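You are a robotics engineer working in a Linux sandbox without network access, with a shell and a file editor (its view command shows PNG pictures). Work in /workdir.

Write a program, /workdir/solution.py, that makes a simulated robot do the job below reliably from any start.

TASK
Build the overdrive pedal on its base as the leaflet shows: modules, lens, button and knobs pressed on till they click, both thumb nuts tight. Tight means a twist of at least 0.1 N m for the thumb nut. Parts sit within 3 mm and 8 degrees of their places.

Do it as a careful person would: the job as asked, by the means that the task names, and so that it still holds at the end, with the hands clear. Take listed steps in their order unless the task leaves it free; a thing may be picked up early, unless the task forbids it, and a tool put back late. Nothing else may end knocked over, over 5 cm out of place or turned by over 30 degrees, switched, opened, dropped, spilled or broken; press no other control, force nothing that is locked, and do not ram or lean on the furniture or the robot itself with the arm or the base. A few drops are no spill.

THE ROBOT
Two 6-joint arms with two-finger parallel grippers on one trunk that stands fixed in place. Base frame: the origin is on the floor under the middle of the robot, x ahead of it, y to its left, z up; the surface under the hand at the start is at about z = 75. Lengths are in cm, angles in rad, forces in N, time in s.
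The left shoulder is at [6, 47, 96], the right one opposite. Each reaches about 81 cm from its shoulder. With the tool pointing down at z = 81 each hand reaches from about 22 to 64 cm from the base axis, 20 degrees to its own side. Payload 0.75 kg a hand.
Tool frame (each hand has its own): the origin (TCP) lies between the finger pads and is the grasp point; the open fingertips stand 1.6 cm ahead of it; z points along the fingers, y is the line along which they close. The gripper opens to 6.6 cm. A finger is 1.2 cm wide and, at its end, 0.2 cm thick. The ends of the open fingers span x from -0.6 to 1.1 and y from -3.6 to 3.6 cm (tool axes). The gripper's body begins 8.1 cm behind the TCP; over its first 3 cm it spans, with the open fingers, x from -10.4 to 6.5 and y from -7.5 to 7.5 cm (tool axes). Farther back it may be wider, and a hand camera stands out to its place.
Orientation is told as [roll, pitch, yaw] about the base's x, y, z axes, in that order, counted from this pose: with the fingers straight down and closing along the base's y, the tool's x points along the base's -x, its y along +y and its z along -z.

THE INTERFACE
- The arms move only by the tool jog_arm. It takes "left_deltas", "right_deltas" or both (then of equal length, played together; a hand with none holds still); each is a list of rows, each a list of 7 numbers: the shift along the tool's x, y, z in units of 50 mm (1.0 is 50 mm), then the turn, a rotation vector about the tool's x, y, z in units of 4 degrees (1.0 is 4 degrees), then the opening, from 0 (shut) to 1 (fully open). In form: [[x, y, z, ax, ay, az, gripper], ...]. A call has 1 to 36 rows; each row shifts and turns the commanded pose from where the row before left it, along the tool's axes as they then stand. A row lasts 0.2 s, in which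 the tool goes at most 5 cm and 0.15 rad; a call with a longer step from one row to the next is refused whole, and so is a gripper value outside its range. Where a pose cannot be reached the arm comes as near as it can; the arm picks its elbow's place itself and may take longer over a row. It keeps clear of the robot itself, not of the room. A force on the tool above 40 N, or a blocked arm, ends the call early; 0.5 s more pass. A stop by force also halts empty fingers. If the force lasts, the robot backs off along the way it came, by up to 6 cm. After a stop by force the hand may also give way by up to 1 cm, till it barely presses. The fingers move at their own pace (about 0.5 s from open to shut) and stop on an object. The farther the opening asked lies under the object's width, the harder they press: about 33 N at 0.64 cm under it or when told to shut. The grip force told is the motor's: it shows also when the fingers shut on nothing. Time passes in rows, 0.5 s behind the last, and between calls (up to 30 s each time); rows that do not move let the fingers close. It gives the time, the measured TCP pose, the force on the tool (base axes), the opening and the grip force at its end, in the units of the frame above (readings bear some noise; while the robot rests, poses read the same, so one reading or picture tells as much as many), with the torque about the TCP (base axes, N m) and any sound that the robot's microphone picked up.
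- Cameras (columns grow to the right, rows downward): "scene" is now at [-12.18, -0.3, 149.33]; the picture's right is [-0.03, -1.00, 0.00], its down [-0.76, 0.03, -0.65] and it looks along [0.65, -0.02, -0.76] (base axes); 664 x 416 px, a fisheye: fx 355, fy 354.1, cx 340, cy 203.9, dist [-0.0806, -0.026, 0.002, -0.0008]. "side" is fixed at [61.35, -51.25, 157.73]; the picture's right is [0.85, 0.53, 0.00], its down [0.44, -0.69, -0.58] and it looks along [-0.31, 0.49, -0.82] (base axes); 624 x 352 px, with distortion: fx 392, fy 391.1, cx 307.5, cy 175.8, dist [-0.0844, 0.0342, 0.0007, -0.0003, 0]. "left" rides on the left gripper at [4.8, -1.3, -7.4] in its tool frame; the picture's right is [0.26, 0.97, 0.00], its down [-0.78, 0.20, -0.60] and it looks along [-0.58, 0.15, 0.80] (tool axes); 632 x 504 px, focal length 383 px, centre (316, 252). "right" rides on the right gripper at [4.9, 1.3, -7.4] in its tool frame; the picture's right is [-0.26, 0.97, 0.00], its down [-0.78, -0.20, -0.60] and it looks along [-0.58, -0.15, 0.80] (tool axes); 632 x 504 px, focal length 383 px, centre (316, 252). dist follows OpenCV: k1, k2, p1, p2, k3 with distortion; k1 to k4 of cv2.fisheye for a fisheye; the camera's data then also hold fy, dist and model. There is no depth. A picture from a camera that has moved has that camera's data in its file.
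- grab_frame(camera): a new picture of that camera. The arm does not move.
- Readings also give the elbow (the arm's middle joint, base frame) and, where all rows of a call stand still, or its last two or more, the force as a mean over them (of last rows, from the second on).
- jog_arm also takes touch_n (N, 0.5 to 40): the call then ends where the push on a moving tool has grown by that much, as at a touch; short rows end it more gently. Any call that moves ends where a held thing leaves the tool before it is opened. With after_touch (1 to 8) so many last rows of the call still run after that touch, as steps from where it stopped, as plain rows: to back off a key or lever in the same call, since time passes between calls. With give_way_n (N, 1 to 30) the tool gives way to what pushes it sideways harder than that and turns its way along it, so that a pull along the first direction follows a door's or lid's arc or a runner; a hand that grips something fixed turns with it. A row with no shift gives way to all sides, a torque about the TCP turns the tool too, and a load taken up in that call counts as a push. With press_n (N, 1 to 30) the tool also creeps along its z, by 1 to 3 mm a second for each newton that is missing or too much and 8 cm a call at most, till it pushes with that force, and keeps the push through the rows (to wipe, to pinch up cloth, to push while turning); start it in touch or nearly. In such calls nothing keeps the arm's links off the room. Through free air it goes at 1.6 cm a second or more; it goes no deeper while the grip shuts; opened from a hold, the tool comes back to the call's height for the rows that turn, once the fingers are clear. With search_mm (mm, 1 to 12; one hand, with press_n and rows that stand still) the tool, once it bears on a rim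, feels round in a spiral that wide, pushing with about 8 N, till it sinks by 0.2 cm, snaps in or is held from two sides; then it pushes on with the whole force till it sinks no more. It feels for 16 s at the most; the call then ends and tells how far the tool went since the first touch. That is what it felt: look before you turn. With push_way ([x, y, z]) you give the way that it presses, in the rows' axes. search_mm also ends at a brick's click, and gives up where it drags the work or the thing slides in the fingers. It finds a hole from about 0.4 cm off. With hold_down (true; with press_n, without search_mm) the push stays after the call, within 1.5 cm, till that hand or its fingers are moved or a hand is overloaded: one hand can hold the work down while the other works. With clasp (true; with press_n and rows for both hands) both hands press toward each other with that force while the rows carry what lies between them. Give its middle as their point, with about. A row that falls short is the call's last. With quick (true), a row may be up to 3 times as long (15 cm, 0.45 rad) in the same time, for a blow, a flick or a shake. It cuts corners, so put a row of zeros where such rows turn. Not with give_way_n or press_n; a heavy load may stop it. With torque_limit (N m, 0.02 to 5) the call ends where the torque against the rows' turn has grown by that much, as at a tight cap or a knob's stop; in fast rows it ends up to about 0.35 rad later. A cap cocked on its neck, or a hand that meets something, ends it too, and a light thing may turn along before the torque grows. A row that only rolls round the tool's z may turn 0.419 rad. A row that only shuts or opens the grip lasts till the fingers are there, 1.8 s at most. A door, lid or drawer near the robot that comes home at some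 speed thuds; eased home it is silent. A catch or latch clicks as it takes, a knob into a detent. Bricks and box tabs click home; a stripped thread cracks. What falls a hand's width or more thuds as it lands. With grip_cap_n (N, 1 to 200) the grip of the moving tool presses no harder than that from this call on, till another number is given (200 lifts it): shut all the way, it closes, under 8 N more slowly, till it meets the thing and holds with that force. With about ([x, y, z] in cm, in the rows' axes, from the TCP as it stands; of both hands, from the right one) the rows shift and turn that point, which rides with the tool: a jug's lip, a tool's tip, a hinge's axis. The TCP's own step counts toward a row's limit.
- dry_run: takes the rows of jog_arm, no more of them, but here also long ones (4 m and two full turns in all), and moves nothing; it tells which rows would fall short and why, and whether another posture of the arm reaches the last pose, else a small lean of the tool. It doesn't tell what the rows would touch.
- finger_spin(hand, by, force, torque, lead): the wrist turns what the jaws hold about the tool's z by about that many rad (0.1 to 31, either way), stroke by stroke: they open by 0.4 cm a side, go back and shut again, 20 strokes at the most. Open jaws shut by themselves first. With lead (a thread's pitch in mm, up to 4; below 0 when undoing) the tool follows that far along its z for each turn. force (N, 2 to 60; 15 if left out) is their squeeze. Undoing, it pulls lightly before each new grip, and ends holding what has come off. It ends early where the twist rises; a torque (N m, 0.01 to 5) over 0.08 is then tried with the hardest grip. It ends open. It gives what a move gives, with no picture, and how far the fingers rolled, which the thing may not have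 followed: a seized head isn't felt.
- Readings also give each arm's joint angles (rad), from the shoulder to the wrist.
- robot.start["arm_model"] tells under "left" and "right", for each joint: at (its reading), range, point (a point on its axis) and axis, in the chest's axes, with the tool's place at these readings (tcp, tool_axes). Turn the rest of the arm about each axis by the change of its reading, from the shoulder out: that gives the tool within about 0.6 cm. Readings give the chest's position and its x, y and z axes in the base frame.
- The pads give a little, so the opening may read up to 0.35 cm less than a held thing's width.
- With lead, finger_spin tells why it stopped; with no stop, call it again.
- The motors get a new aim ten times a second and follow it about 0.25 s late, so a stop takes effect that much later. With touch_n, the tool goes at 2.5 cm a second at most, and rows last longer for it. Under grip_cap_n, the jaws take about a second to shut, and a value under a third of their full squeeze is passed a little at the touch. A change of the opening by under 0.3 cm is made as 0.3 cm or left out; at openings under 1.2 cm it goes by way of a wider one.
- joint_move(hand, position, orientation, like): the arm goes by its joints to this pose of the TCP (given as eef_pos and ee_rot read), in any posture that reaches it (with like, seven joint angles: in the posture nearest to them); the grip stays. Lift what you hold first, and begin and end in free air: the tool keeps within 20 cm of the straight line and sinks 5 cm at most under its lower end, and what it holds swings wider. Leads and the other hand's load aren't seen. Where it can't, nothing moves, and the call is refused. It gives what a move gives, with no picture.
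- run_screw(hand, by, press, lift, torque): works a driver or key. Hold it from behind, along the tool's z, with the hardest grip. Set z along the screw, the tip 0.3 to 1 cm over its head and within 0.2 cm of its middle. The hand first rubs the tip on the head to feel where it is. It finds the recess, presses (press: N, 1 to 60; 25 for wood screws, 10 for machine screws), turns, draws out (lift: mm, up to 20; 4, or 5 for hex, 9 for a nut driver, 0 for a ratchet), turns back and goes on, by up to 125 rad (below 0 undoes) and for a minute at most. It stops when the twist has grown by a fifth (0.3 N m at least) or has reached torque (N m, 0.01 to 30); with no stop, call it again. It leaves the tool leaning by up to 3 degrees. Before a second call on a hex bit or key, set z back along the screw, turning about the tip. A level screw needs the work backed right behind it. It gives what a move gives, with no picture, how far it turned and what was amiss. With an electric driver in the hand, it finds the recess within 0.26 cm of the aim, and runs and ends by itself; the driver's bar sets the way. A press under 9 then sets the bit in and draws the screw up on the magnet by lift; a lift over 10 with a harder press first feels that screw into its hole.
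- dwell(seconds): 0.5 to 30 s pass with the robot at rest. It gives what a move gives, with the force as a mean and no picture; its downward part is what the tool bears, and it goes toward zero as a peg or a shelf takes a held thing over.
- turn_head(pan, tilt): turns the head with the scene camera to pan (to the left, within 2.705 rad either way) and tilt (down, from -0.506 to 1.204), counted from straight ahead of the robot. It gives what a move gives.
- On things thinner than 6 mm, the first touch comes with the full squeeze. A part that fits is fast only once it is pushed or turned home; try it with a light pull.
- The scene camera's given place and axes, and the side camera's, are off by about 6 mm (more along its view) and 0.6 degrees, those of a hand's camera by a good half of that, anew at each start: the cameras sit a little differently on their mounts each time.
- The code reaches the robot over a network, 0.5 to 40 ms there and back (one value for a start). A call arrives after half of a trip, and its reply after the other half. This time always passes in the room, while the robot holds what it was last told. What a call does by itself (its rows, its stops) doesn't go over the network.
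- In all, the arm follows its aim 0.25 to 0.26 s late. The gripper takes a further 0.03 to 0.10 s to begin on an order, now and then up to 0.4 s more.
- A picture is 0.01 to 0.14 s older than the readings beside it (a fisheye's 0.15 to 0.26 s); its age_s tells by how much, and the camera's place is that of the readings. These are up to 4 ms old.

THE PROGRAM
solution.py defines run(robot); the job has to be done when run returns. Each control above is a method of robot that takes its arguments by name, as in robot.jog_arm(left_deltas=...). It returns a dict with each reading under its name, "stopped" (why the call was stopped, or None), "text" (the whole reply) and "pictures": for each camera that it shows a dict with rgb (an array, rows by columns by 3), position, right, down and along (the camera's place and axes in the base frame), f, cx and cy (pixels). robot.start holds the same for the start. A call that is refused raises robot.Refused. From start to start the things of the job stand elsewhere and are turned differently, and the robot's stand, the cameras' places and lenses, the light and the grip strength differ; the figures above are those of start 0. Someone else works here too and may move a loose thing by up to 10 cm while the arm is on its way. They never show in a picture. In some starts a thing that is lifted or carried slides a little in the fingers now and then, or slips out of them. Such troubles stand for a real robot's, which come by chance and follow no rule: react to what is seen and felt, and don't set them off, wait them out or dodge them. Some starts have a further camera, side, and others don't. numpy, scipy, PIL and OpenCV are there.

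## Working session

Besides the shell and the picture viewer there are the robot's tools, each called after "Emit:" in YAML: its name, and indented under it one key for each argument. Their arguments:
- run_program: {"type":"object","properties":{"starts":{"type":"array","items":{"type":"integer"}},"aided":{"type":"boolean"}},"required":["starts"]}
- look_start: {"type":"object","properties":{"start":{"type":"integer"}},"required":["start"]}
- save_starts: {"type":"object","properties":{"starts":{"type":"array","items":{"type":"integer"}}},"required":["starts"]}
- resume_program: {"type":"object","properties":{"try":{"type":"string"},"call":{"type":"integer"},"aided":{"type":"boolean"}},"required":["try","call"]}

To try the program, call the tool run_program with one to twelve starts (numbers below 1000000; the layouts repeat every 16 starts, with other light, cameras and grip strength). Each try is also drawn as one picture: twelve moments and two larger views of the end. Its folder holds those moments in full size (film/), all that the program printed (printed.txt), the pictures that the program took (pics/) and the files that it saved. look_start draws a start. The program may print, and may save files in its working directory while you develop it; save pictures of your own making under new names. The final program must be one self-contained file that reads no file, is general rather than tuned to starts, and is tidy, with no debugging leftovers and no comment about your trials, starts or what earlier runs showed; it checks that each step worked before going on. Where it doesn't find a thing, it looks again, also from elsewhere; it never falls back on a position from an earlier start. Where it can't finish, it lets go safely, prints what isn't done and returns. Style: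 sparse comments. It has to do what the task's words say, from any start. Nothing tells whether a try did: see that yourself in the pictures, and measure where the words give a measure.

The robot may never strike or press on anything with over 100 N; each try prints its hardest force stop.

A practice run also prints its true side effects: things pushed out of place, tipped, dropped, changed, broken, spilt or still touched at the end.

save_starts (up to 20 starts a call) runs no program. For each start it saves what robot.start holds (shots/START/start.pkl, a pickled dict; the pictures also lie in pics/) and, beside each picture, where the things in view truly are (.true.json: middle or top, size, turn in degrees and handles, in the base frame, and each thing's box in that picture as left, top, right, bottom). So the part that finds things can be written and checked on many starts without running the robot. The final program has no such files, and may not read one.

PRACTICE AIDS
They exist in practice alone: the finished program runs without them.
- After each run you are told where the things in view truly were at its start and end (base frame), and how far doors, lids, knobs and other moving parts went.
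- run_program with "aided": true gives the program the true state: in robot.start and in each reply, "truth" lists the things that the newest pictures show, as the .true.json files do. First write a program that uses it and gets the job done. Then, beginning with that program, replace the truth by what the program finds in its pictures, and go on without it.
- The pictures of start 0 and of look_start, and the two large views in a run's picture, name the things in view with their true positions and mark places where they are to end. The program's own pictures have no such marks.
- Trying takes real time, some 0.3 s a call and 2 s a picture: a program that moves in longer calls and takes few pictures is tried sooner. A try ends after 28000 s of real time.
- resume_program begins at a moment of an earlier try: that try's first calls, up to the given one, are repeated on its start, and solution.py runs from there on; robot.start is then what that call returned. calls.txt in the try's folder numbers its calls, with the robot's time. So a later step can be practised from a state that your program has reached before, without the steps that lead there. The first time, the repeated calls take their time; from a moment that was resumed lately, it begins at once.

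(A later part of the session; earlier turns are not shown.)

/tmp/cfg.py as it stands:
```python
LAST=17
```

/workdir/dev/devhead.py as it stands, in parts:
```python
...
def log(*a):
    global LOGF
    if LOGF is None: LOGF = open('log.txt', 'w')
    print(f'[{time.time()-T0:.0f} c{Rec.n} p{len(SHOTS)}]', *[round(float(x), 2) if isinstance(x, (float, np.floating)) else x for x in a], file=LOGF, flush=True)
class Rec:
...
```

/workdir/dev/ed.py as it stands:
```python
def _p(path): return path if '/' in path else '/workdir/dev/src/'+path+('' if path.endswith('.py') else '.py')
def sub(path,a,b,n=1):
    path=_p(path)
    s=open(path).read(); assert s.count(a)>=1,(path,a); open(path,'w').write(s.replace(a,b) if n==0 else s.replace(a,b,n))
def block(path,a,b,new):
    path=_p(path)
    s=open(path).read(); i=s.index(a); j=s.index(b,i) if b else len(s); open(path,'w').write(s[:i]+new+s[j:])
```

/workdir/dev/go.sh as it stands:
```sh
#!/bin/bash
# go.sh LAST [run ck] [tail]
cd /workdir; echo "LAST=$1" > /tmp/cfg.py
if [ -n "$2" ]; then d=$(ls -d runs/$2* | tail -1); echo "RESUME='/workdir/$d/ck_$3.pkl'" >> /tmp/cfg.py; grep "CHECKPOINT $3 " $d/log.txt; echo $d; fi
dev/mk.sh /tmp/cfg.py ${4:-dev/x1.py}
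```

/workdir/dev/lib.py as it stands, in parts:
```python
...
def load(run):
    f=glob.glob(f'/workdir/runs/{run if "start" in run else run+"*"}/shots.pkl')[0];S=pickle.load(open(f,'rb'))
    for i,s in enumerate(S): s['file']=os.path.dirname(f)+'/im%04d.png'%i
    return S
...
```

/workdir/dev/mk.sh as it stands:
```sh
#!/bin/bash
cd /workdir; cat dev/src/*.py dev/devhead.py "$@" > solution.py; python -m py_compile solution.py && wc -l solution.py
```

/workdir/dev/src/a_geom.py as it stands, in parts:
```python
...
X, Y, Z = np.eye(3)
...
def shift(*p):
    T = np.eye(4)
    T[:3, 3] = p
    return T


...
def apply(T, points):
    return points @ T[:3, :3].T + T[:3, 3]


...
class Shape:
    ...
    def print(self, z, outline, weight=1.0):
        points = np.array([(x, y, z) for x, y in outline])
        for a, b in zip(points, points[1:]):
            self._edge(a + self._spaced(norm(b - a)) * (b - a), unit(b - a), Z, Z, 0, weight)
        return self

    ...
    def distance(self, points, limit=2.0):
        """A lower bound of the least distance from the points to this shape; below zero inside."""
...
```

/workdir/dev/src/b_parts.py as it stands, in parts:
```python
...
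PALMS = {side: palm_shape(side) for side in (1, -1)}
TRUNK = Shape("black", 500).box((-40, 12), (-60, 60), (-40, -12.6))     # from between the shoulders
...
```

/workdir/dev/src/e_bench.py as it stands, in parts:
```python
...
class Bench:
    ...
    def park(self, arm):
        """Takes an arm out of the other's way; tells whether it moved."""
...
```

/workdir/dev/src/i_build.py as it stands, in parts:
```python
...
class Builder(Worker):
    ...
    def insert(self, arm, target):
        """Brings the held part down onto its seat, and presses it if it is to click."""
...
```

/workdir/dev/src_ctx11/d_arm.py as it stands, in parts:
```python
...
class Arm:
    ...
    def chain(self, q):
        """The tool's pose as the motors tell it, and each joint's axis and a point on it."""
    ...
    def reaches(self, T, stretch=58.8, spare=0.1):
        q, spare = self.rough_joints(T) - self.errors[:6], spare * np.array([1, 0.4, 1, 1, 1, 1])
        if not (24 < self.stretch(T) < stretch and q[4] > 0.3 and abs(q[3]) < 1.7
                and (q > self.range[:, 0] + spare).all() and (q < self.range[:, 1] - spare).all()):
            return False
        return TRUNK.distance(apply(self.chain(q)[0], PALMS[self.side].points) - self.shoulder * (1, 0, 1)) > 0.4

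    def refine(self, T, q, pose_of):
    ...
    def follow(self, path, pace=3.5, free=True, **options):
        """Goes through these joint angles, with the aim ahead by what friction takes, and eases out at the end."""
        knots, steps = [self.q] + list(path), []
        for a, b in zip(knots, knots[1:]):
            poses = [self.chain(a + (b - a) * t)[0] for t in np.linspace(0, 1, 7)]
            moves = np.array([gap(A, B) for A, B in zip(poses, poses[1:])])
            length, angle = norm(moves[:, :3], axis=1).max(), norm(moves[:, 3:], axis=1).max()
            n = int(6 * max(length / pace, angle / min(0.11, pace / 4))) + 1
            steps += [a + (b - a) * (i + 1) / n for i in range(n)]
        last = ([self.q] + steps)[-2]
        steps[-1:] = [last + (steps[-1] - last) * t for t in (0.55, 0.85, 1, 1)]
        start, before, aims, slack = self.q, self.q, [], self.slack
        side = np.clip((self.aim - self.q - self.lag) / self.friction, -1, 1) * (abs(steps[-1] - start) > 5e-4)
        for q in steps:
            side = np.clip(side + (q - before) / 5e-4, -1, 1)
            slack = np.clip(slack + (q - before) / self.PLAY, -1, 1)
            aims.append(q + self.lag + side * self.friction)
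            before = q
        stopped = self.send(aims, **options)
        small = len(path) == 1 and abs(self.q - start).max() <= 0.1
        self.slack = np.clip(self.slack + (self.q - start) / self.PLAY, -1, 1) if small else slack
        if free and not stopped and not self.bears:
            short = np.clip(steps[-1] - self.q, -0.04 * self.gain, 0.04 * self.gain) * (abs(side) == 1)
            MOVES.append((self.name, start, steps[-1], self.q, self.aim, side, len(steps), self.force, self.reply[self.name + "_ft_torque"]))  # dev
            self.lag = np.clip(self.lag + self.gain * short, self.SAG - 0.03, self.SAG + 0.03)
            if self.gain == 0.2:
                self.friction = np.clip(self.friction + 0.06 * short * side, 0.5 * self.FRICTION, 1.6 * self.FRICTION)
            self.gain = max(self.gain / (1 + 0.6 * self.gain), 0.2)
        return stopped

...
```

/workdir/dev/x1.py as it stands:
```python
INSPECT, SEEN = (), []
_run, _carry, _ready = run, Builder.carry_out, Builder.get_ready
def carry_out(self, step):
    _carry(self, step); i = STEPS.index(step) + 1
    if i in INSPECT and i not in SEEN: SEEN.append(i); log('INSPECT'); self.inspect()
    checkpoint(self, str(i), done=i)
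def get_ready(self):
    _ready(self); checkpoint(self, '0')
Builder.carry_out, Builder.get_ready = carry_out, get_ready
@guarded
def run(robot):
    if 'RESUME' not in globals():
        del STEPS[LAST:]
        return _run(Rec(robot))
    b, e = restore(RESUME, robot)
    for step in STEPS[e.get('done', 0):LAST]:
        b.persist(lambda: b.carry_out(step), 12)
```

```bash
cd /workdir; cat > dev/x10.py <<'EOF'
@guarded
def run(robot):
    b = Builder(Rec(robot)); L, R = b.arms
    M = [m for m in pickle.load(open('/workdir/runs/046_start122/moves.pkl', 'rb')) if m[0] == 'right']
    b.park(L); R.opening = 2.0
    T = R.chain(M[148][2])[0]
    R.follow([R.refine(shift(3, -8, 10) @ T, M[148][2], lambda q: R.chain(q)[0])])
    for k in range(3): R.follow([R.refine(shift(0, 0, 4 + k % 2) @ T, M[148][2], lambda q: R.chain(q)[0])])
    for i in (148, 149, 150, 152):
        R.follow([M[i][2]], 0.4)
        log(i, (M[i][2] - R.q) * 1e3, R.force, R.chain(M[i][2])[0][:3, 3], R.chain(R.q)[0][:3, 3], R.chain(R.q)[2][4], M[i][7])
        log(' / '.join(l for l in R.reply['text'].split('\n') if not l.startswith(('left_', 'truth', 'chest'))))
EOF
dev/go.sh 17 "" "" dev/x10.py
```

```text
2424 solution.py
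```

Emit:
run_program:
  starts: [122]
  aided: true

```text
start 122: the program ran to its end; ended at 22 s after 9 calls; force stops 0; side effects: none; picture: runs/047_start122/film.png
truly, at the start (base frame, cm): block battery middle [35.5, -8.9, 76.7], turned 108.0 degrees; long spacer middle [36.6, 1.3, 76.8], turned -67.0 degrees; long spacer middle [46.6, 15.2, 76.8], turned 0.0 degrees; pedal circuit board middle [52.0, 0.0, 78.8], turned -90.0 degrees; short spacer middle [34.1, 20.3, 76.7], turned 66.0 degrees; short spacer middle [45.5, 27.0, 76.7], turned -134.0 degrees; pedal cover middle [51.8, 25.5, 78.2], turned -90.0 degrees; tone module middle [43.4, -25.5, 76.5], turned -78.0 degrees; tone module middle [47.8, -12.7, 76.5], turned 89.0 degrees; tone module middle [50.3, -30.6, 76.5], turned -109.0 degrees; thumb nut middle [44.1, -13.3, 76.5], turned -79.0 degrees; thumb nut middle [50.1, -27.3, 76.5], turned -86.0 degrees; lamp lens middle [45.3, -20.3, 76.4], turned 77.0 degrees; foot button middle [44.8, -41.1, 76.5], turned 34.0 degrees; pedal knob middle [47.7, -16.0, 76.8], turned -90.0 degrees; pedal knob middle [53.3, -18.5, 76.8], turned 104.0 degrees
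truly, at the end (base frame, cm): block battery middle [35.5, -8.9, 76.7], turned 108.0 degrees; long spacer middle [36.6, 1.3, 76.8], turned -67.0 degrees; long spacer middle [46.6, 15.2, 76.8], turned 0.0 degrees; pedal circuit board middle [52.0, 0.0, 78.8], turned -90.0 degrees; short spacer middle [34.1, 20.3, 76.7], turned 66.0 degrees; short spacer middle [45.5, 27.0, 76.7], turned -134.0 degrees; pedal cover middle [51.8, 25.5, 78.2], turned -90.0 degrees; tone module middle [43.4, -25.5, 76.5], turned -78.0 degrees; tone module middle [47.8, -12.7, 76.5], turned 89.0 degrees; tone module middle [50.3, -30.6, 76.5], turned -109.0 degrees; thumb nut middle [44.1, -13.3, 76.5], turned -79.0 degrees; thumb nut middle [50.1, -27.3, 76.5], turned -86.0 degrees; lamp lens middle [45.3, -20.3, 76.4], turned 77.0 degrees; foot button middle [44.8, -41.1, 76.5], turned 34.0 degrees; pedal knob middle [47.7, -16.0, 76.8], turned -90.0 degrees; pedal knob middle [53.3, -18.5, 76.8], turned 104.0 degrees
16 s; cpu 1 MB 96
```

```bash
cd /workdir; cut -c1-700 runs/047_start122/log.txt
```

```text
[12 c6 p0] 148 [ 0.49 -1.13  1.73  3.69 -2.73 -1.6 ] [ 0.6 -1.3  1.3] [33.67 -3.9  79.06] [33.74 -3.87 79.12] [16.74 -4.13 89.59] [-0.6 -2.1  0.7]
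[12 c6 p0] clock: 15.3 / right_eef_pos: [33.72, -3.87, 79.11] / right_ee_rot: [-0.084, -1.017, 0.113] / right_wrist_force: [0.6, -1.3, 1.3] / right_ft_torque: [-0.05, -0.01, -0.04] / right_grip_width: 2.0 / right_grasp_force: 0.0 / right_joint angles: [1.325, 0.785, 0.0, 1.681, -1.384, 0.991, 2.285] / right_elbow: [12.21, -22.28, 112.99] / right joints allow a turn about the tool's z of: [0.698, -5.236] / head pan, tilt: [-0.223, 0.534]
[13 c7 p0] 149 [  4.39  14.79  -3.9  -11.92   5.    24.38] [ 0.  -1.4  1.3] [33.63 -3.8  77.58] [33.74 -3.87 78.03] [16.67 -4.19 88.39] [ 0.  -1.2  0.7]
[13 c7 p0] clock: 17.2 / right_eef_pos: [33.71, -3.87, 78.02] / right_ee_rot: [-0.082, -1.024, 0.115] / right_wrist_force: [0.0, -1.4, 1.3] / right_ft_torque: [-0.02, 0.0, 0.01] / right_grip_width: 2.0 / right_grasp_force: 0.0 / right_joint angles: [1.326, 0.815, 0.0, 1.674, -1.405, 0.991, 2.314] / right_elbow: [12.31, -21.78, 112.19] / right joints allow a turn about the tool's z of: [0.698, 0.0] / head pan, tilt: [-0.223, 0.534]
[15 c8 p0] 150 [  3.39  14.5   -3.19 -12.24   6.41  23.85] [-0.4 -1.6  1.3] [33.64 -3.82 77.6 ] [33.7  -3.83 78.03] [16.63 -4.17 88.39] [-0.7 -1.8  1.6]
[15 c8 p0] clock: 18.8 / right_eef_pos: [33.71, -3.84, 78.02] / right_ee_rot: [-0.082, -1.024, 0.115] / right_wrist_force: [-0.4, -1.6, 1.3] / right_ft_torque: [0.01, 0.0, -0.04] / right_grip_width: 2.0 / right_grasp_force: 0.0 / right_joint angles: [1.328, 0.815, 0.0, 1.674, -1.405, 0.991, 2.316] / right_elbow: [12.19, -21.8, 112.19] / right joints allow a turn about the tool's z of: [0.698, 0.0] / head pan, tilt: [-0.223, 0.534]
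[16 c9 p0] 152 [ 0.2   6.92 -2.07  0.71  0.63  4.02] [-0.1  2.7 -1.3] [33.63 -4.06 80.85] [33.65 -4.02 81.13] [16.61 -4.2  91.55] [ 1.1  2.4 -0.9]
[16 c9 p0] clock: 21.5 / right_eef_pos: [33.64, -4.0, 81.16] / right_ee_rot: [-0.105, -1.019, 0.135] / right_wrist_force: [-0.1, 2.7, -1.3] / right_ft_torque: [0.01, 0.05, 0.05] / right_grip_width: 2.0 / right_grasp_force: 0.1 / right_joint angles: [1.328, 0.735, 0.0, 1.696, -1.358, 1.007, 2.232] / right_elbow: [11.9, -23.21, 114.3] / right joints allow a turn about the tool's z of: [0.698, -2.443] / head pan, tilt: [-0.223, 0.534]
```

```bash
cd /workdir/dev; cat > /tmp/t5.py <<'EOF'
import sys;sys.path.insert(0,'/workdir/dev')
from lib import *
E=[];N=[]
for d in sorted(glob.glob('/workdir/runs/04[0-6]_start*')):
    if '122' in d: continue
    M=pickle.load(open(d+'/moves.pkl','rb'))
    for name in('left','right'):
        R=[m for m in M if m[0]==name]
        for a,b in zip(R[3:],R[4:]):
            if abs(a[2]-a[1]).max()>0.1: E.append(np.r_[abs(a[2]-a[3])*1e3,abs(b[2]-b[3]).max()*1e3,a[3][2],a[3][4]])
E=np.array(E);print(len(E));print(np.percentile(E[:,:6],[50,90,99,99.9],axis=0).round(1))
m=E[:,:6].max(1)
for t in(15,20,25,30,40): k=m>t;print(t,k.mean().round(4),'next',np.median(E[k,6]).round(1),'elbow<.9',(E[k,7]<.9).mean().round(2),'wrist<.5',(E[k,8]<.5).mean().round(2))
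EOF
python /tmp/t5.py
```

```text
15219
[[ 1.4  3.9  3.6  3.2  3.2  3.2]
 [ 4.1 13.8  9.9  9.4  8.3  9.1]
 [ 8.1 26.  20.5 21.2 14.9 19.1]
 [12.3 35.2 31.6 32.6 20.5 32. ]]
15 0.132 next 9.9 elbow<.9 0.12 wrist<.5 0.08
20 0.0594 next 10.7 elbow<.9 0.11 wrist<.5 0.08
25 0.0211 next 13.3 elbow<.9 0.13 wrist<.5 0.11
30 0.0068 next 14.5 elbow<.9 0.13 wrist<.5 0.2
40 0.001 next 20.1 elbow<.9 0.07 wrist<.5 0.53
```

```bash
cd /workdir/dev; cat > /tmp/e.py <<'EOF'
from ed import *
sub('d_arm','''        if free and not stopped and not self.bears:
            short =''','''        free = free and not stopped and not self.bears
        if free and abs(self.q - start).max() > 0.1 and abs(steps[-1] - self.q).max() > 0.03:
            # so wide a miss means that the robot's aim is not where it was thought to be
            log('  RESYNC', self.name, (steps[-1] - self.q) * 1e3, self.q)
            self.aim, self.lag, self.gain = self.q + self.SAG + side * self.friction, self.SAG, 0.5
        elif free:
            short =''')
sub('d_arm','''        return TRUNK.distance(apply(self.chain(q)[0], PALMS[self.side].points) - self.shoulder * (1, 0, 1)) > 0.4
''','''        T = shift(*self.shoulder * (-1, 0, -1)) @ self.chain(q)[0]
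        return (TRUNK.distance(apply(T, PALMS[self.side].points)) > 0.4
                and TRUNK.distance(apply(T, -self.reach * Z[None]), 7) > 6)
''')
EOF
PYTHONPATH=.:$PYTHONPATH python /tmp/e.py; grep -n -A14 "def distance" src/a_geom.py; grep -c "was not found" ../runs/04[0-6]_start*/log.txt | grep -v ":0"; grep -h -m3 -E "INJECT drop red|red module was not found" ../runs/044_start*/log.txt | cut -c1-150
```

```text
218:    def distance(self, points, limit=2.0):
219-        """A lower bound of the least distance from the points to this shape; below zero inside."""
220-        self.pack()
221-        points = points[((points > self.low.min(0) - limit) & (points < self.high.max(0) + limit)).all(1)]
222-        for faces, low, high in zip(self.faces, self.low, self.high):
223-            if not len(points):
224-                break
225-            outside = norm(np.maximum(np.maximum(low - points, points - high), 0), axis=1)
226-            near = outside < max(limit, 1e-6)
227-            if near.any():
228-                d = (points[near] @ faces[:, :3].T + faces[:, 3]).max(1)
229-                limit = min(limit, np.where(d > 0, np.maximum(d, outside[near]), d).min())
230-        return limit
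../runs/043_start81/log.txt:8
../runs/044_start100/log.txt:11
../runs/044_start101/log.txt:11
../runs/044_start102/log.txt:11
../runs/044_start91/log.txt:11
../runs/044_start92/log.txt:11
../runs/044_start94/log.txt:11
../runs/044_start95/log.txt:1
../runs/044_start96/log.txt:1
../runs/044_start97/log.txt:11
../runs/044_start98/log.txt:11
../runs/046_start118/log.txt:7
../runs/046_start123/log.txt:1
```

```bash
cd /workdir; ls; ls dev dev/src; wc -l dev/src/*.py; cat dev/go.sh; cat dev/final.py
```

```text
__pycache__
dev
pics
runs
shots
solution.py
start0
t1.py
dev:
L
S
an1.py
an2.py
an3.py
an4.py
ba.py
base0.py
base1.py
big.pkl
devhead.py
dimfit.py
ed.py
final.py
fit_base.py
fit_big.py
fit_board.py
fit_cover.py
fit_finger.py
fit_knob.py
fit_small.py
go.sh
kfit.py
kfit2.py
kfit3.py
kin.py
lib.py
mk.sh
mont.py
moved.py
off.py
ortho.py
poses.pkl
shots.py
show.py
sol_034.py
sol_037.py
sol_037b.py
sol_040.py
sol_041.py
sol_042.py
sol_043.py
src
src_ctx10
src_ctx11
src_ctx5
src_ctx6
src_ctx7
src_ctx8
src_ctx9
t_acq.py
t_crop.py
t_drift.py
t_find.py
t_lay.py
t_loc.py
t_mount.py
t_pin.py
t_plan.py
t_scene.py
t_sweep.py
t_ver.py
v.py
vote.py
x1.py
x10.py
x2.py
x3.py
x4.py
x5.py
x6.py
x7.py
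x8.py
x9.py
x_survey.py

dev/src:
a_geom.py
b_parts.py
c_vision.py
d_arm.py
e_bench.py
f_find.py
g_plan.py
h_work.py
i_build.py
   230 dev/src/a_geom.py
   188 dev/src/b_parts.py
   305 dev/src/c_vision.py
   296 dev/src/d_arm.py
   353 dev/src/e_bench.py
   247 dev/src/f_find.py
   168 dev/src/g_plan.py
   134 dev/src/h_work.py
   410 dev/src/i_build.py
  2331 total
#!/bin/bash
# go.sh LAST [run ck] [tail]
cd /workdir; echo "LAST=$1" > /tmp/cfg.py
if [ -n "$2" ]; then d=$(ls -d runs/$2* | tail -1); echo "RESUME='/workdir/$d/ck_$3.pkl'" >> /tmp/cfg.py; grep "CHECKPOINT $3 " $d/log.txt; echo $d; fi
dev/mk.sh /tmp/cfg.py ${4:-dev/x1.py}
import glob,re,ast,sys
src=''.join(open(f).read() for f in sorted(glob.glob('/workdir/dev/src/*.py')))
out=''.join(l for l in src.splitlines(True) if not (l.lstrip().startswith('log(') or l.rstrip().endswith('# dev')))
tree=ast.parse(out)
for w in ('log(np','describe','where(thing','MOVES','VERBOSE','traceback','self.last','truth','open(','pickle'):
    if re.search(r'(?<![.\w])'+re.escape(w),out): print('LEFT:',w)
open(sys.argv[1] if len(sys.argv)>1 else '/workdir/solution.py','w').write(out);print(len(out.splitlines()),'lines')
```

```bash
cd /workdir; cat dev/src/f_find.py
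```

```text
# ---------------------------------------------------------------- finding the parts

# spots to look at: ahead of the pedal, out to the arm's side, and the camera's heading
TOURS = [[(-12, 3, 30), (-8, 14, 0), (-8, 25, 10), (-8, 37, 0), (5, 38, 0), (5, 30, 40), (5, 22, 0), (6, 12, 50),
          (3, 25, 90)],
         [(-17, 2, 60), (-17, 14, 30), (-17, 26, 0), (-14, 40, -30), (0, 44, -40), (11, 36, -50), (12, 26, 70),
          (12, 14, -30), (10, 3, 30), (0, 4, 70), (-3, 14, -60)]]


class Chart:
    """Top views of the bench: how much the pictures agree that a colour lies at some height over each spot."""
    CELL = 0.2

    def __init__(self, bench, views, height, names, hiding=()):
        self.frame = bench.base.pose @ turn(Z * np.pi / 2)
        xs, ys = np.arange(-24, 18, self.CELL), np.arange(-52, 52, self.CELL)
        self.grid = np.stack(np.meshgrid(xs, ys, [0], indexing="ij"), -1)[:, :, 0]
        self.points = apply(self.frame, self.grid)
        self.points[..., 2] = bench.surface(self.points) + height
        self.weight, sums = 0, dict.fromkeys(names, 0)
        for view in views:
            small, back = view.cut((0, 0), view.size, 2), inv(view.pose)
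            P = np.float32(apply(back, self.points))
            uv = small.pixel(P)
            weight = sample(small.map("clear"), uv) * ((uv > 1) & (uv < small.size - 2)).all(-1) * (P[..., 2] > 4)
            for thing in hiding:
                some, inner = weight > 0, inv(thing.pose)
                weight[some] *= ~thing.shape.hides(apply(inner, view.pose[:3, 3]), apply(inner, self.points[some]))
            weight *= (20 / np.maximum(norm(P, axis=-1), 20)) ** 3
            self.weight = self.weight + weight
            sums = {name: total + weight * sample(small.map(name), uv) for name, total in sums.items()}
        self.votes = {name: total / (self.weight + 0.1) for name, total in sums.items()}

    def peaks(self, name, length, width, least, most):
        """Spots and headings at which a patch of this size stands out."""
        n = int((length / 2 + 1.2) / self.CELL)
        u, v = np.mgrid[-n:n + 1, -n:n + 1] * self.CELL
        yaws, scores = np.arange(0, np.pi, 0.8 / length if length > 3 else 4), []
        for yaw in yaws:
            cos, sin = np.cos(yaw), np.sin(yaw)
            out = np.maximum(abs(u * cos + v * sin) - length / 2, abs(v * cos - u * sin) - width / 2)
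            body, ring = out < -0.15, (out > 0.5) & (out < 1.1)
            scores.append(cv2.filter2D(self.votes[name], -1, body / body.sum() - 0.7 * ring / ring.sum()))
        score, near = np.max(scores, axis=0), int(width / self.CELL) * 2 + 1
        spots = np.argwhere((score == cv2.dilate(score, np.ones((near, near)))) & (score > least))
        return [(self.points[i, j], heading(self.frame) + yaws[np.argmax([s[i, j] for s in scores])])
                for i, j in sorted(spots, key=lambda spot: -score[tuple(spot)])[:most]]


class Finder(Bench):
    def surface(self, points):
        """The height of what a part at these spots rests on."""
        if self.mat is None:
            return self.level(MAT) + 0 * points[..., 2]
        p = apply(inv(self.mat.pose), points)[..., :2]
        on = ((p > self.mat.shape.low[0, :2]) & (p < self.mat.shape.high[0, :2])).all(-1)
        height, p = np.where(on, MAT, TABLE), abs(apply(inv(self.base.pose), points))
        for thing in self.fixed():
            if thing is self.base or thing.sort.big:
                x, y, z = thing.shape.high[0]
                top = z + thing.pose[2, 3] - self.level(0)
                height = np.where((p[..., 0] < x) & (p[..., 1] < y), np.maximum(height, top), height)
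        return self.level(height)

    def on_mat(self, points):
        return (self.surface(points) > self.level(MAT - 0.1)).all()

    def on_pedal(self, pose):
        return (abs(inv(self.base.pose) @ pose)[:2, 3] < (12, 4)).all()

    def find_mat(self, views):
        """Measures the mat, and sets out the zone behind it that the hands keep out of."""
        chart = Chart(self, views, 0, ["mat"])
        green = chart.votes["mat"] > 0.6
        xs, ys = chart.grid[green.sum(1) * Chart.CELL > 25, 0, 0], chart.grid[0, green.sum(0) * Chart.CELL > 8, 1]
        if len(xs) < 50 or len(ys) < 100:
            raise Trouble("the mat was not made out")
        near, far, right, left = xs.min() - 0.55, xs.max() + 0.55, ys.min() - 0.55, ys.max() + 0.55
        self.mat = Thing("mat", chart.frame, Shape("wood", 50).box((near, far), (right, left), (TABLE, MAT)))
        low, tall = ([(far + x, y, z) for x, z in side for y in (-70, 70)] for side in (
            [(0.2, TABLE), (0.2, 1.8), (25, 9.5), (25, TABLE)], [(5, TABLE), (15, 42), (30, 42), (30, TABLE)]))
        self.things += [self.mat, Thing("low clutter", chart.frame, Shape("white", 500).block(low)),
                        Thing("tall clutter", chart.frame, Shape("white", 500).block(tall)),
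                        Thing("trunk", shift(*self.arms[0].shoulder * (1, 0, 1)), TRUNK)]
        self.wall = np.inf
        log('mat', near, far, right, left)

    def best_views(self, views, centre, radius, most, thing=None):
        """Cuts from those views that show a spot best."""
        probes, ranks = centre + radius * 0.7 * np.array([0 * X, X, Y, -X, -Y, Z * 0.3]), []
        for view in views:
            P = apply(inv(view.pose), probes)
            share = view.shows(P).mean()
            share = share and view.shows(P, self.in_way(view, [thing]) if radius < 5 else ()).mean()
            ranks.append(share ** 3 / max(norm(P[0]), 15) * (share > 0.4))
        return [views[i].around(centre, radius + 1.2) for i in np.argsort(ranks)[::-1][:most] if ranks[i] > 0]

    def refit(self, shape, pose, views, sigma, reach=(5, 3), thing=None):
        """Fits one shape to several views, each of which may be a little off; gives the pose and how well it fits."""
        def place(x):
            return [inv(view.pose) @ shift(*x[6 + 3 * i:9 + 3 * i]) @ nudge(pose, x[:6])
                    for i, view in enumerate(views)]

        doubts = np.repeat([view.doubt for view in views], 3)
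        fit = Fit([(view, shape) for view in views], place, np.r_[sigma, doubts], reach,
                  hiding=lambda view: self.in_way(view, [thing]))
        match = [view.scan(shape, view.pose @ T, 1)[0] for view, T in zip(views, fit.poses)]
        strain = (fit.x[6:] ** 2 / doubts ** 2).mean()
        score = np.average(np.add(fit.support, match), weights=np.add(fit.seen, 1e-6)) / 2 - 0.02 * min(strain, 5)
        return nudge(pose, fit.x[:6]), score

    def judge(self, kind, spot, views, yaw=None, reach=0.6, thing=None):
        """The best way in which a part of this kind could lie near a spot: its score and pose."""
        shape, results = kind.shape, []
        floors = set(self.surface(spot + 0.7 * np.array([X, Y, -X, -Y])))
        floors = {self.level(MAT), self.level(MAT + 1)} if kind.name == "board" else floors
        for (rest, period), floor in itertools.product(kind.rests, floors):
            if yaw is None or rest[2, 2] < 0.5:
                yaws = np.arange(0, period - 0.01, min(0.5 / shape.radius, 0.3))
            else:
                yaws = yaw + np.add.outer([0, np.pi], np.array([-0.4, 0, 0.4]) / shape.radius).ravel()
            guesses = [slide(views[:4], shape, shift(*spot[:2], floor) @ turn(Z * a) @ rest, reach) for a in yaws]
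            results += sorted(guesses, key=lambda guess: -guess[0])[:1 + (period > 4)]
        results.sort(key=lambda guess: -guess[0])
        best = -1, None
        for rough, pose in results[:4]:
            if rough > max(results[0][0] - 0.15, 0.3):
                pose, score = self.refit(shape, pose, views, [0.3, 0.3, 0.04, 0.01, 0.01, 0.15], thing=thing)
                score -= 0.04 * (pose[2, 2] < 0.5 and not kind.flips)
                best = max(best, (score, pose), key=lambda guess: guess[0])
        return best

    def tumbled(self, kind, spot, views, yaw):
        """The same for a big part that may have fallen and lie at any slant."""
        shape, small, guesses = kind.shape, [view.cut((0, 0), view.size, 2) for view in views[:4]], []
        for a, roll, up in itertools.product((yaw, yaw + np.pi), np.arange(0, 360, 20) * DEG, (0, 1.2, 2.4, 3.6)):
            R = turn(Z * a) @ turn(X * roll)
            height = self.surface(spot) + up - 0.3 - apply(R, shape.points)[:, 2].min()
            pose = shift(*spot[:2] - apply(R, shape.corners[0].mean(0))[:2], height) @ R
            guesses.append(slide(small, shape, pose, 3))
        fits = []
        for _, pose in sorted(guesses, key=lambda guess: -guess[0])[:8]:
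            for cuts, reach in ((small, (10, 6, 4)), (views, (8, 5, 3))):
                pose, score = self.refit(shape, pose, cuts, [1, 1, 1, 0.2, 0.2, 0.2], reach)
            log('   tumble', _, score, pose[:3, 3], pose[:3, 2], pose[:3, 0])
            fits.append((score, pose))
        return max(fits, key=lambda fit: fit[0])

    def on_pin(self, step, views, thing=None):
        """The best way in which a part could sit at its place, or on the way down to it: its score and pose."""
        kind, place, guesses = KINDS[step.kind], self.place_of(step), []
        centre = apply(place, kind.shape.middle) + Z * step.way / 2
        cuts = self.best_views(views, centre, kind.shape.radius + step.way / 2, 5, thing)
        if not cuts:
            return -1, None
        for up in np.arange(0, step.way + 0.2, 0.2):
            score, pose = slide(cuts[:4], kind.shape, shift(0, 0, up) @ place, 0.3, reluctance=0.1)
            guesses.append((score - 0.1 * np.clip(up - step.halt, 0, 0.5), pose))
        sigma = [0.15, 0.15, 0.2, 0.03, 0.03, 1e-4 if kind.round else 0.03]
        return self.refit(kind.shape, max(guesses, key=lambda guess: guess[0])[1], cuts, sigma, thing=thing)[::-1]

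    def seated(self, step, pose):
        place = self.place_of(step)
        halted = shift(0, 0, np.clip(pose[2, 3] - place[2, 3], 0, step.halt)) @ place
        points = SHAPES[step.kind].points
        return norm(apply(pose, points) - apply(halted, points), axis=1).max() < 0.33 + step.halt / 3

    def taken(self, point, but=()):
        return any(t not in but and t.kind not in ("mat", "low clutter") and t.pose is not None and t.holds(point, 0.25)
                   for t in self.things)

    def find(self, wanted, views):
        """Gives a pose to as many of these things as the views show."""
        vacant = [step for step in STEPS if self.step and all(t.step is not step for t in self.things)]
        for big in (True, False):
            kinds = [kind for kind in KINDS.values() if kind.big == big and any(t.kind == kind.name for t in wanted)]
            if not kinds:
                continue
            hiding = [t for t in self.things if t.kind == "cover" and t.pose is not None]
            chart = Chart(self, views, 0.7 + big, {kind.paint for kind in kinds} | {"knots"}, hiding)
            found = []
            for kind in kinds:
                length, width = sorted(kind.size[:2], reverse=True)
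                seeds = chart.peaks(kind.paint, length, width, 0.15, kind.count + 6 - 5 * big)
                if "spacer" in kind.name:
                    seeds += [(spot, yaw) for spot, yaw in chart.peaks("knots", 1.4, 1.4, 0.15, 60)
                              if not self.on_mat(spot) and all(norm(spot - p) > 0.5 for p, _ in seeds)]
                found += [(*self.on_pin(step, views), kind, step) for step in vacant if step.kind == kind.name]
                for spot, yaw in seeds:
                    cuts = self.best_views(views, spot, kind.shape.radius, 5) if big or not self.taken(spot) else []
                    if len(cuts) > 1:
                        found.append((*self.judge(kind, spot, cuts, yaw if length > 3 else None, 1.2), kind, None))
                        if big and vacant and all(f[0] < 0.8 for f in found):
                            found.append((*self.tumbled(kind, spot, cuts, yaw), kind, None))
            for score, pose, kind, step in sorted(found, key=lambda f: -f[0]):
                thing = next((t for t in wanted if t.kind == kind.name and t.pose is None), None)
                free = score > 0 and (big or not self.taken(apply(pose, kind.shape.middle), self.fixed() * bool(step)))
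                if free and (score > 0.3 or step): log('found' if thing and score > 0.62 else '  rival', kind.name, score, pose[:3, 3], pose[2, :3].round(1), 'PIN' if step else '')  # dev
                if thing and score > 0.62 and free:
                    thing.pose = pose
                    if step and not step.clicks and self.seated(step, pose):
                        thing.pose, thing.step = self.place_of(step), step

    def tour(self, arm, spots):
        views = [self.glance(arm, apply(self.base.pose, np.array([-y * arm.side, x, 0])), 26,
                             hand_pose(-arm.side * yaw * DEG, -15 * DEG)) for x, y, yaw in spots]
        return [view for view in views if view]

    def search(self, things, tours):
        """Goes on tours till these things are found."""
        views = []
        for arm, spots in tours:
            if any(thing.pose is None for thing in things):
                views += self.tour(arm, spots)
                self.find([thing for thing in things if thing.pose is None], views)

    def seek(self, thing):
        """Looks for a part round where it last was, then all over the bench."""
        tours = [(arm, spots) for spots in TOURS for arm in self.arms]
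        if thing.pose is not None:
            arm = self.nearest(thing)
            y, x = apply(inv(self.base.pose), thing.centre)[:2] * (-arm.side, 1)
            tours.sort(key=lambda tour: tour[0] is not arm)
            tours.insert(0, (arm, [(x - 5, y, 0), (x + 2, y + 5, 0), (x + 2, y - 5, 40), (x, y, 80), (x - 3, y, -40)]))
        thing.pose, thing.step, thing.sort = None, None, KINDS[thing.kind]
        self.search([thing], tours)
        if thing.pose is None:
            raise Trouble(f"a {thing.kind} was not found")

    def survey(self, views):
        for arm in sorted(self.arms, key=lambda arm: abs(arm.tool()[1, 3])):
            views += self.tour(arm, TOURS[0])
        self.find_mat(views)
        parts = [Thing(kind.name, None) for kind in KINDS.values() for _ in range(kind.count)]
        self.things += parts
        self.find(parts, views)
        self.search(parts, [(arm, spots) for spots in TOURS[::-1] for arm in self.arms])
        board = next(t for t in parts if t.kind == "board")
        if board.pose is not None:
            self.things.append(Thing("rails", board.pose, RAILS))
        chart = Chart(self, views, 0.3, ["wood"])
        for spot, _ in chart.peaks("wood", 0.6, 0.6, 0.3, 30):
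            if not self.taken(spot) and self.on_mat(spot + 1.2 * np.array([X, Y, -X, -Y])):
                self.things.append(Thing("peg", shift(*spot), PEG))
                log('peg', spot)
```

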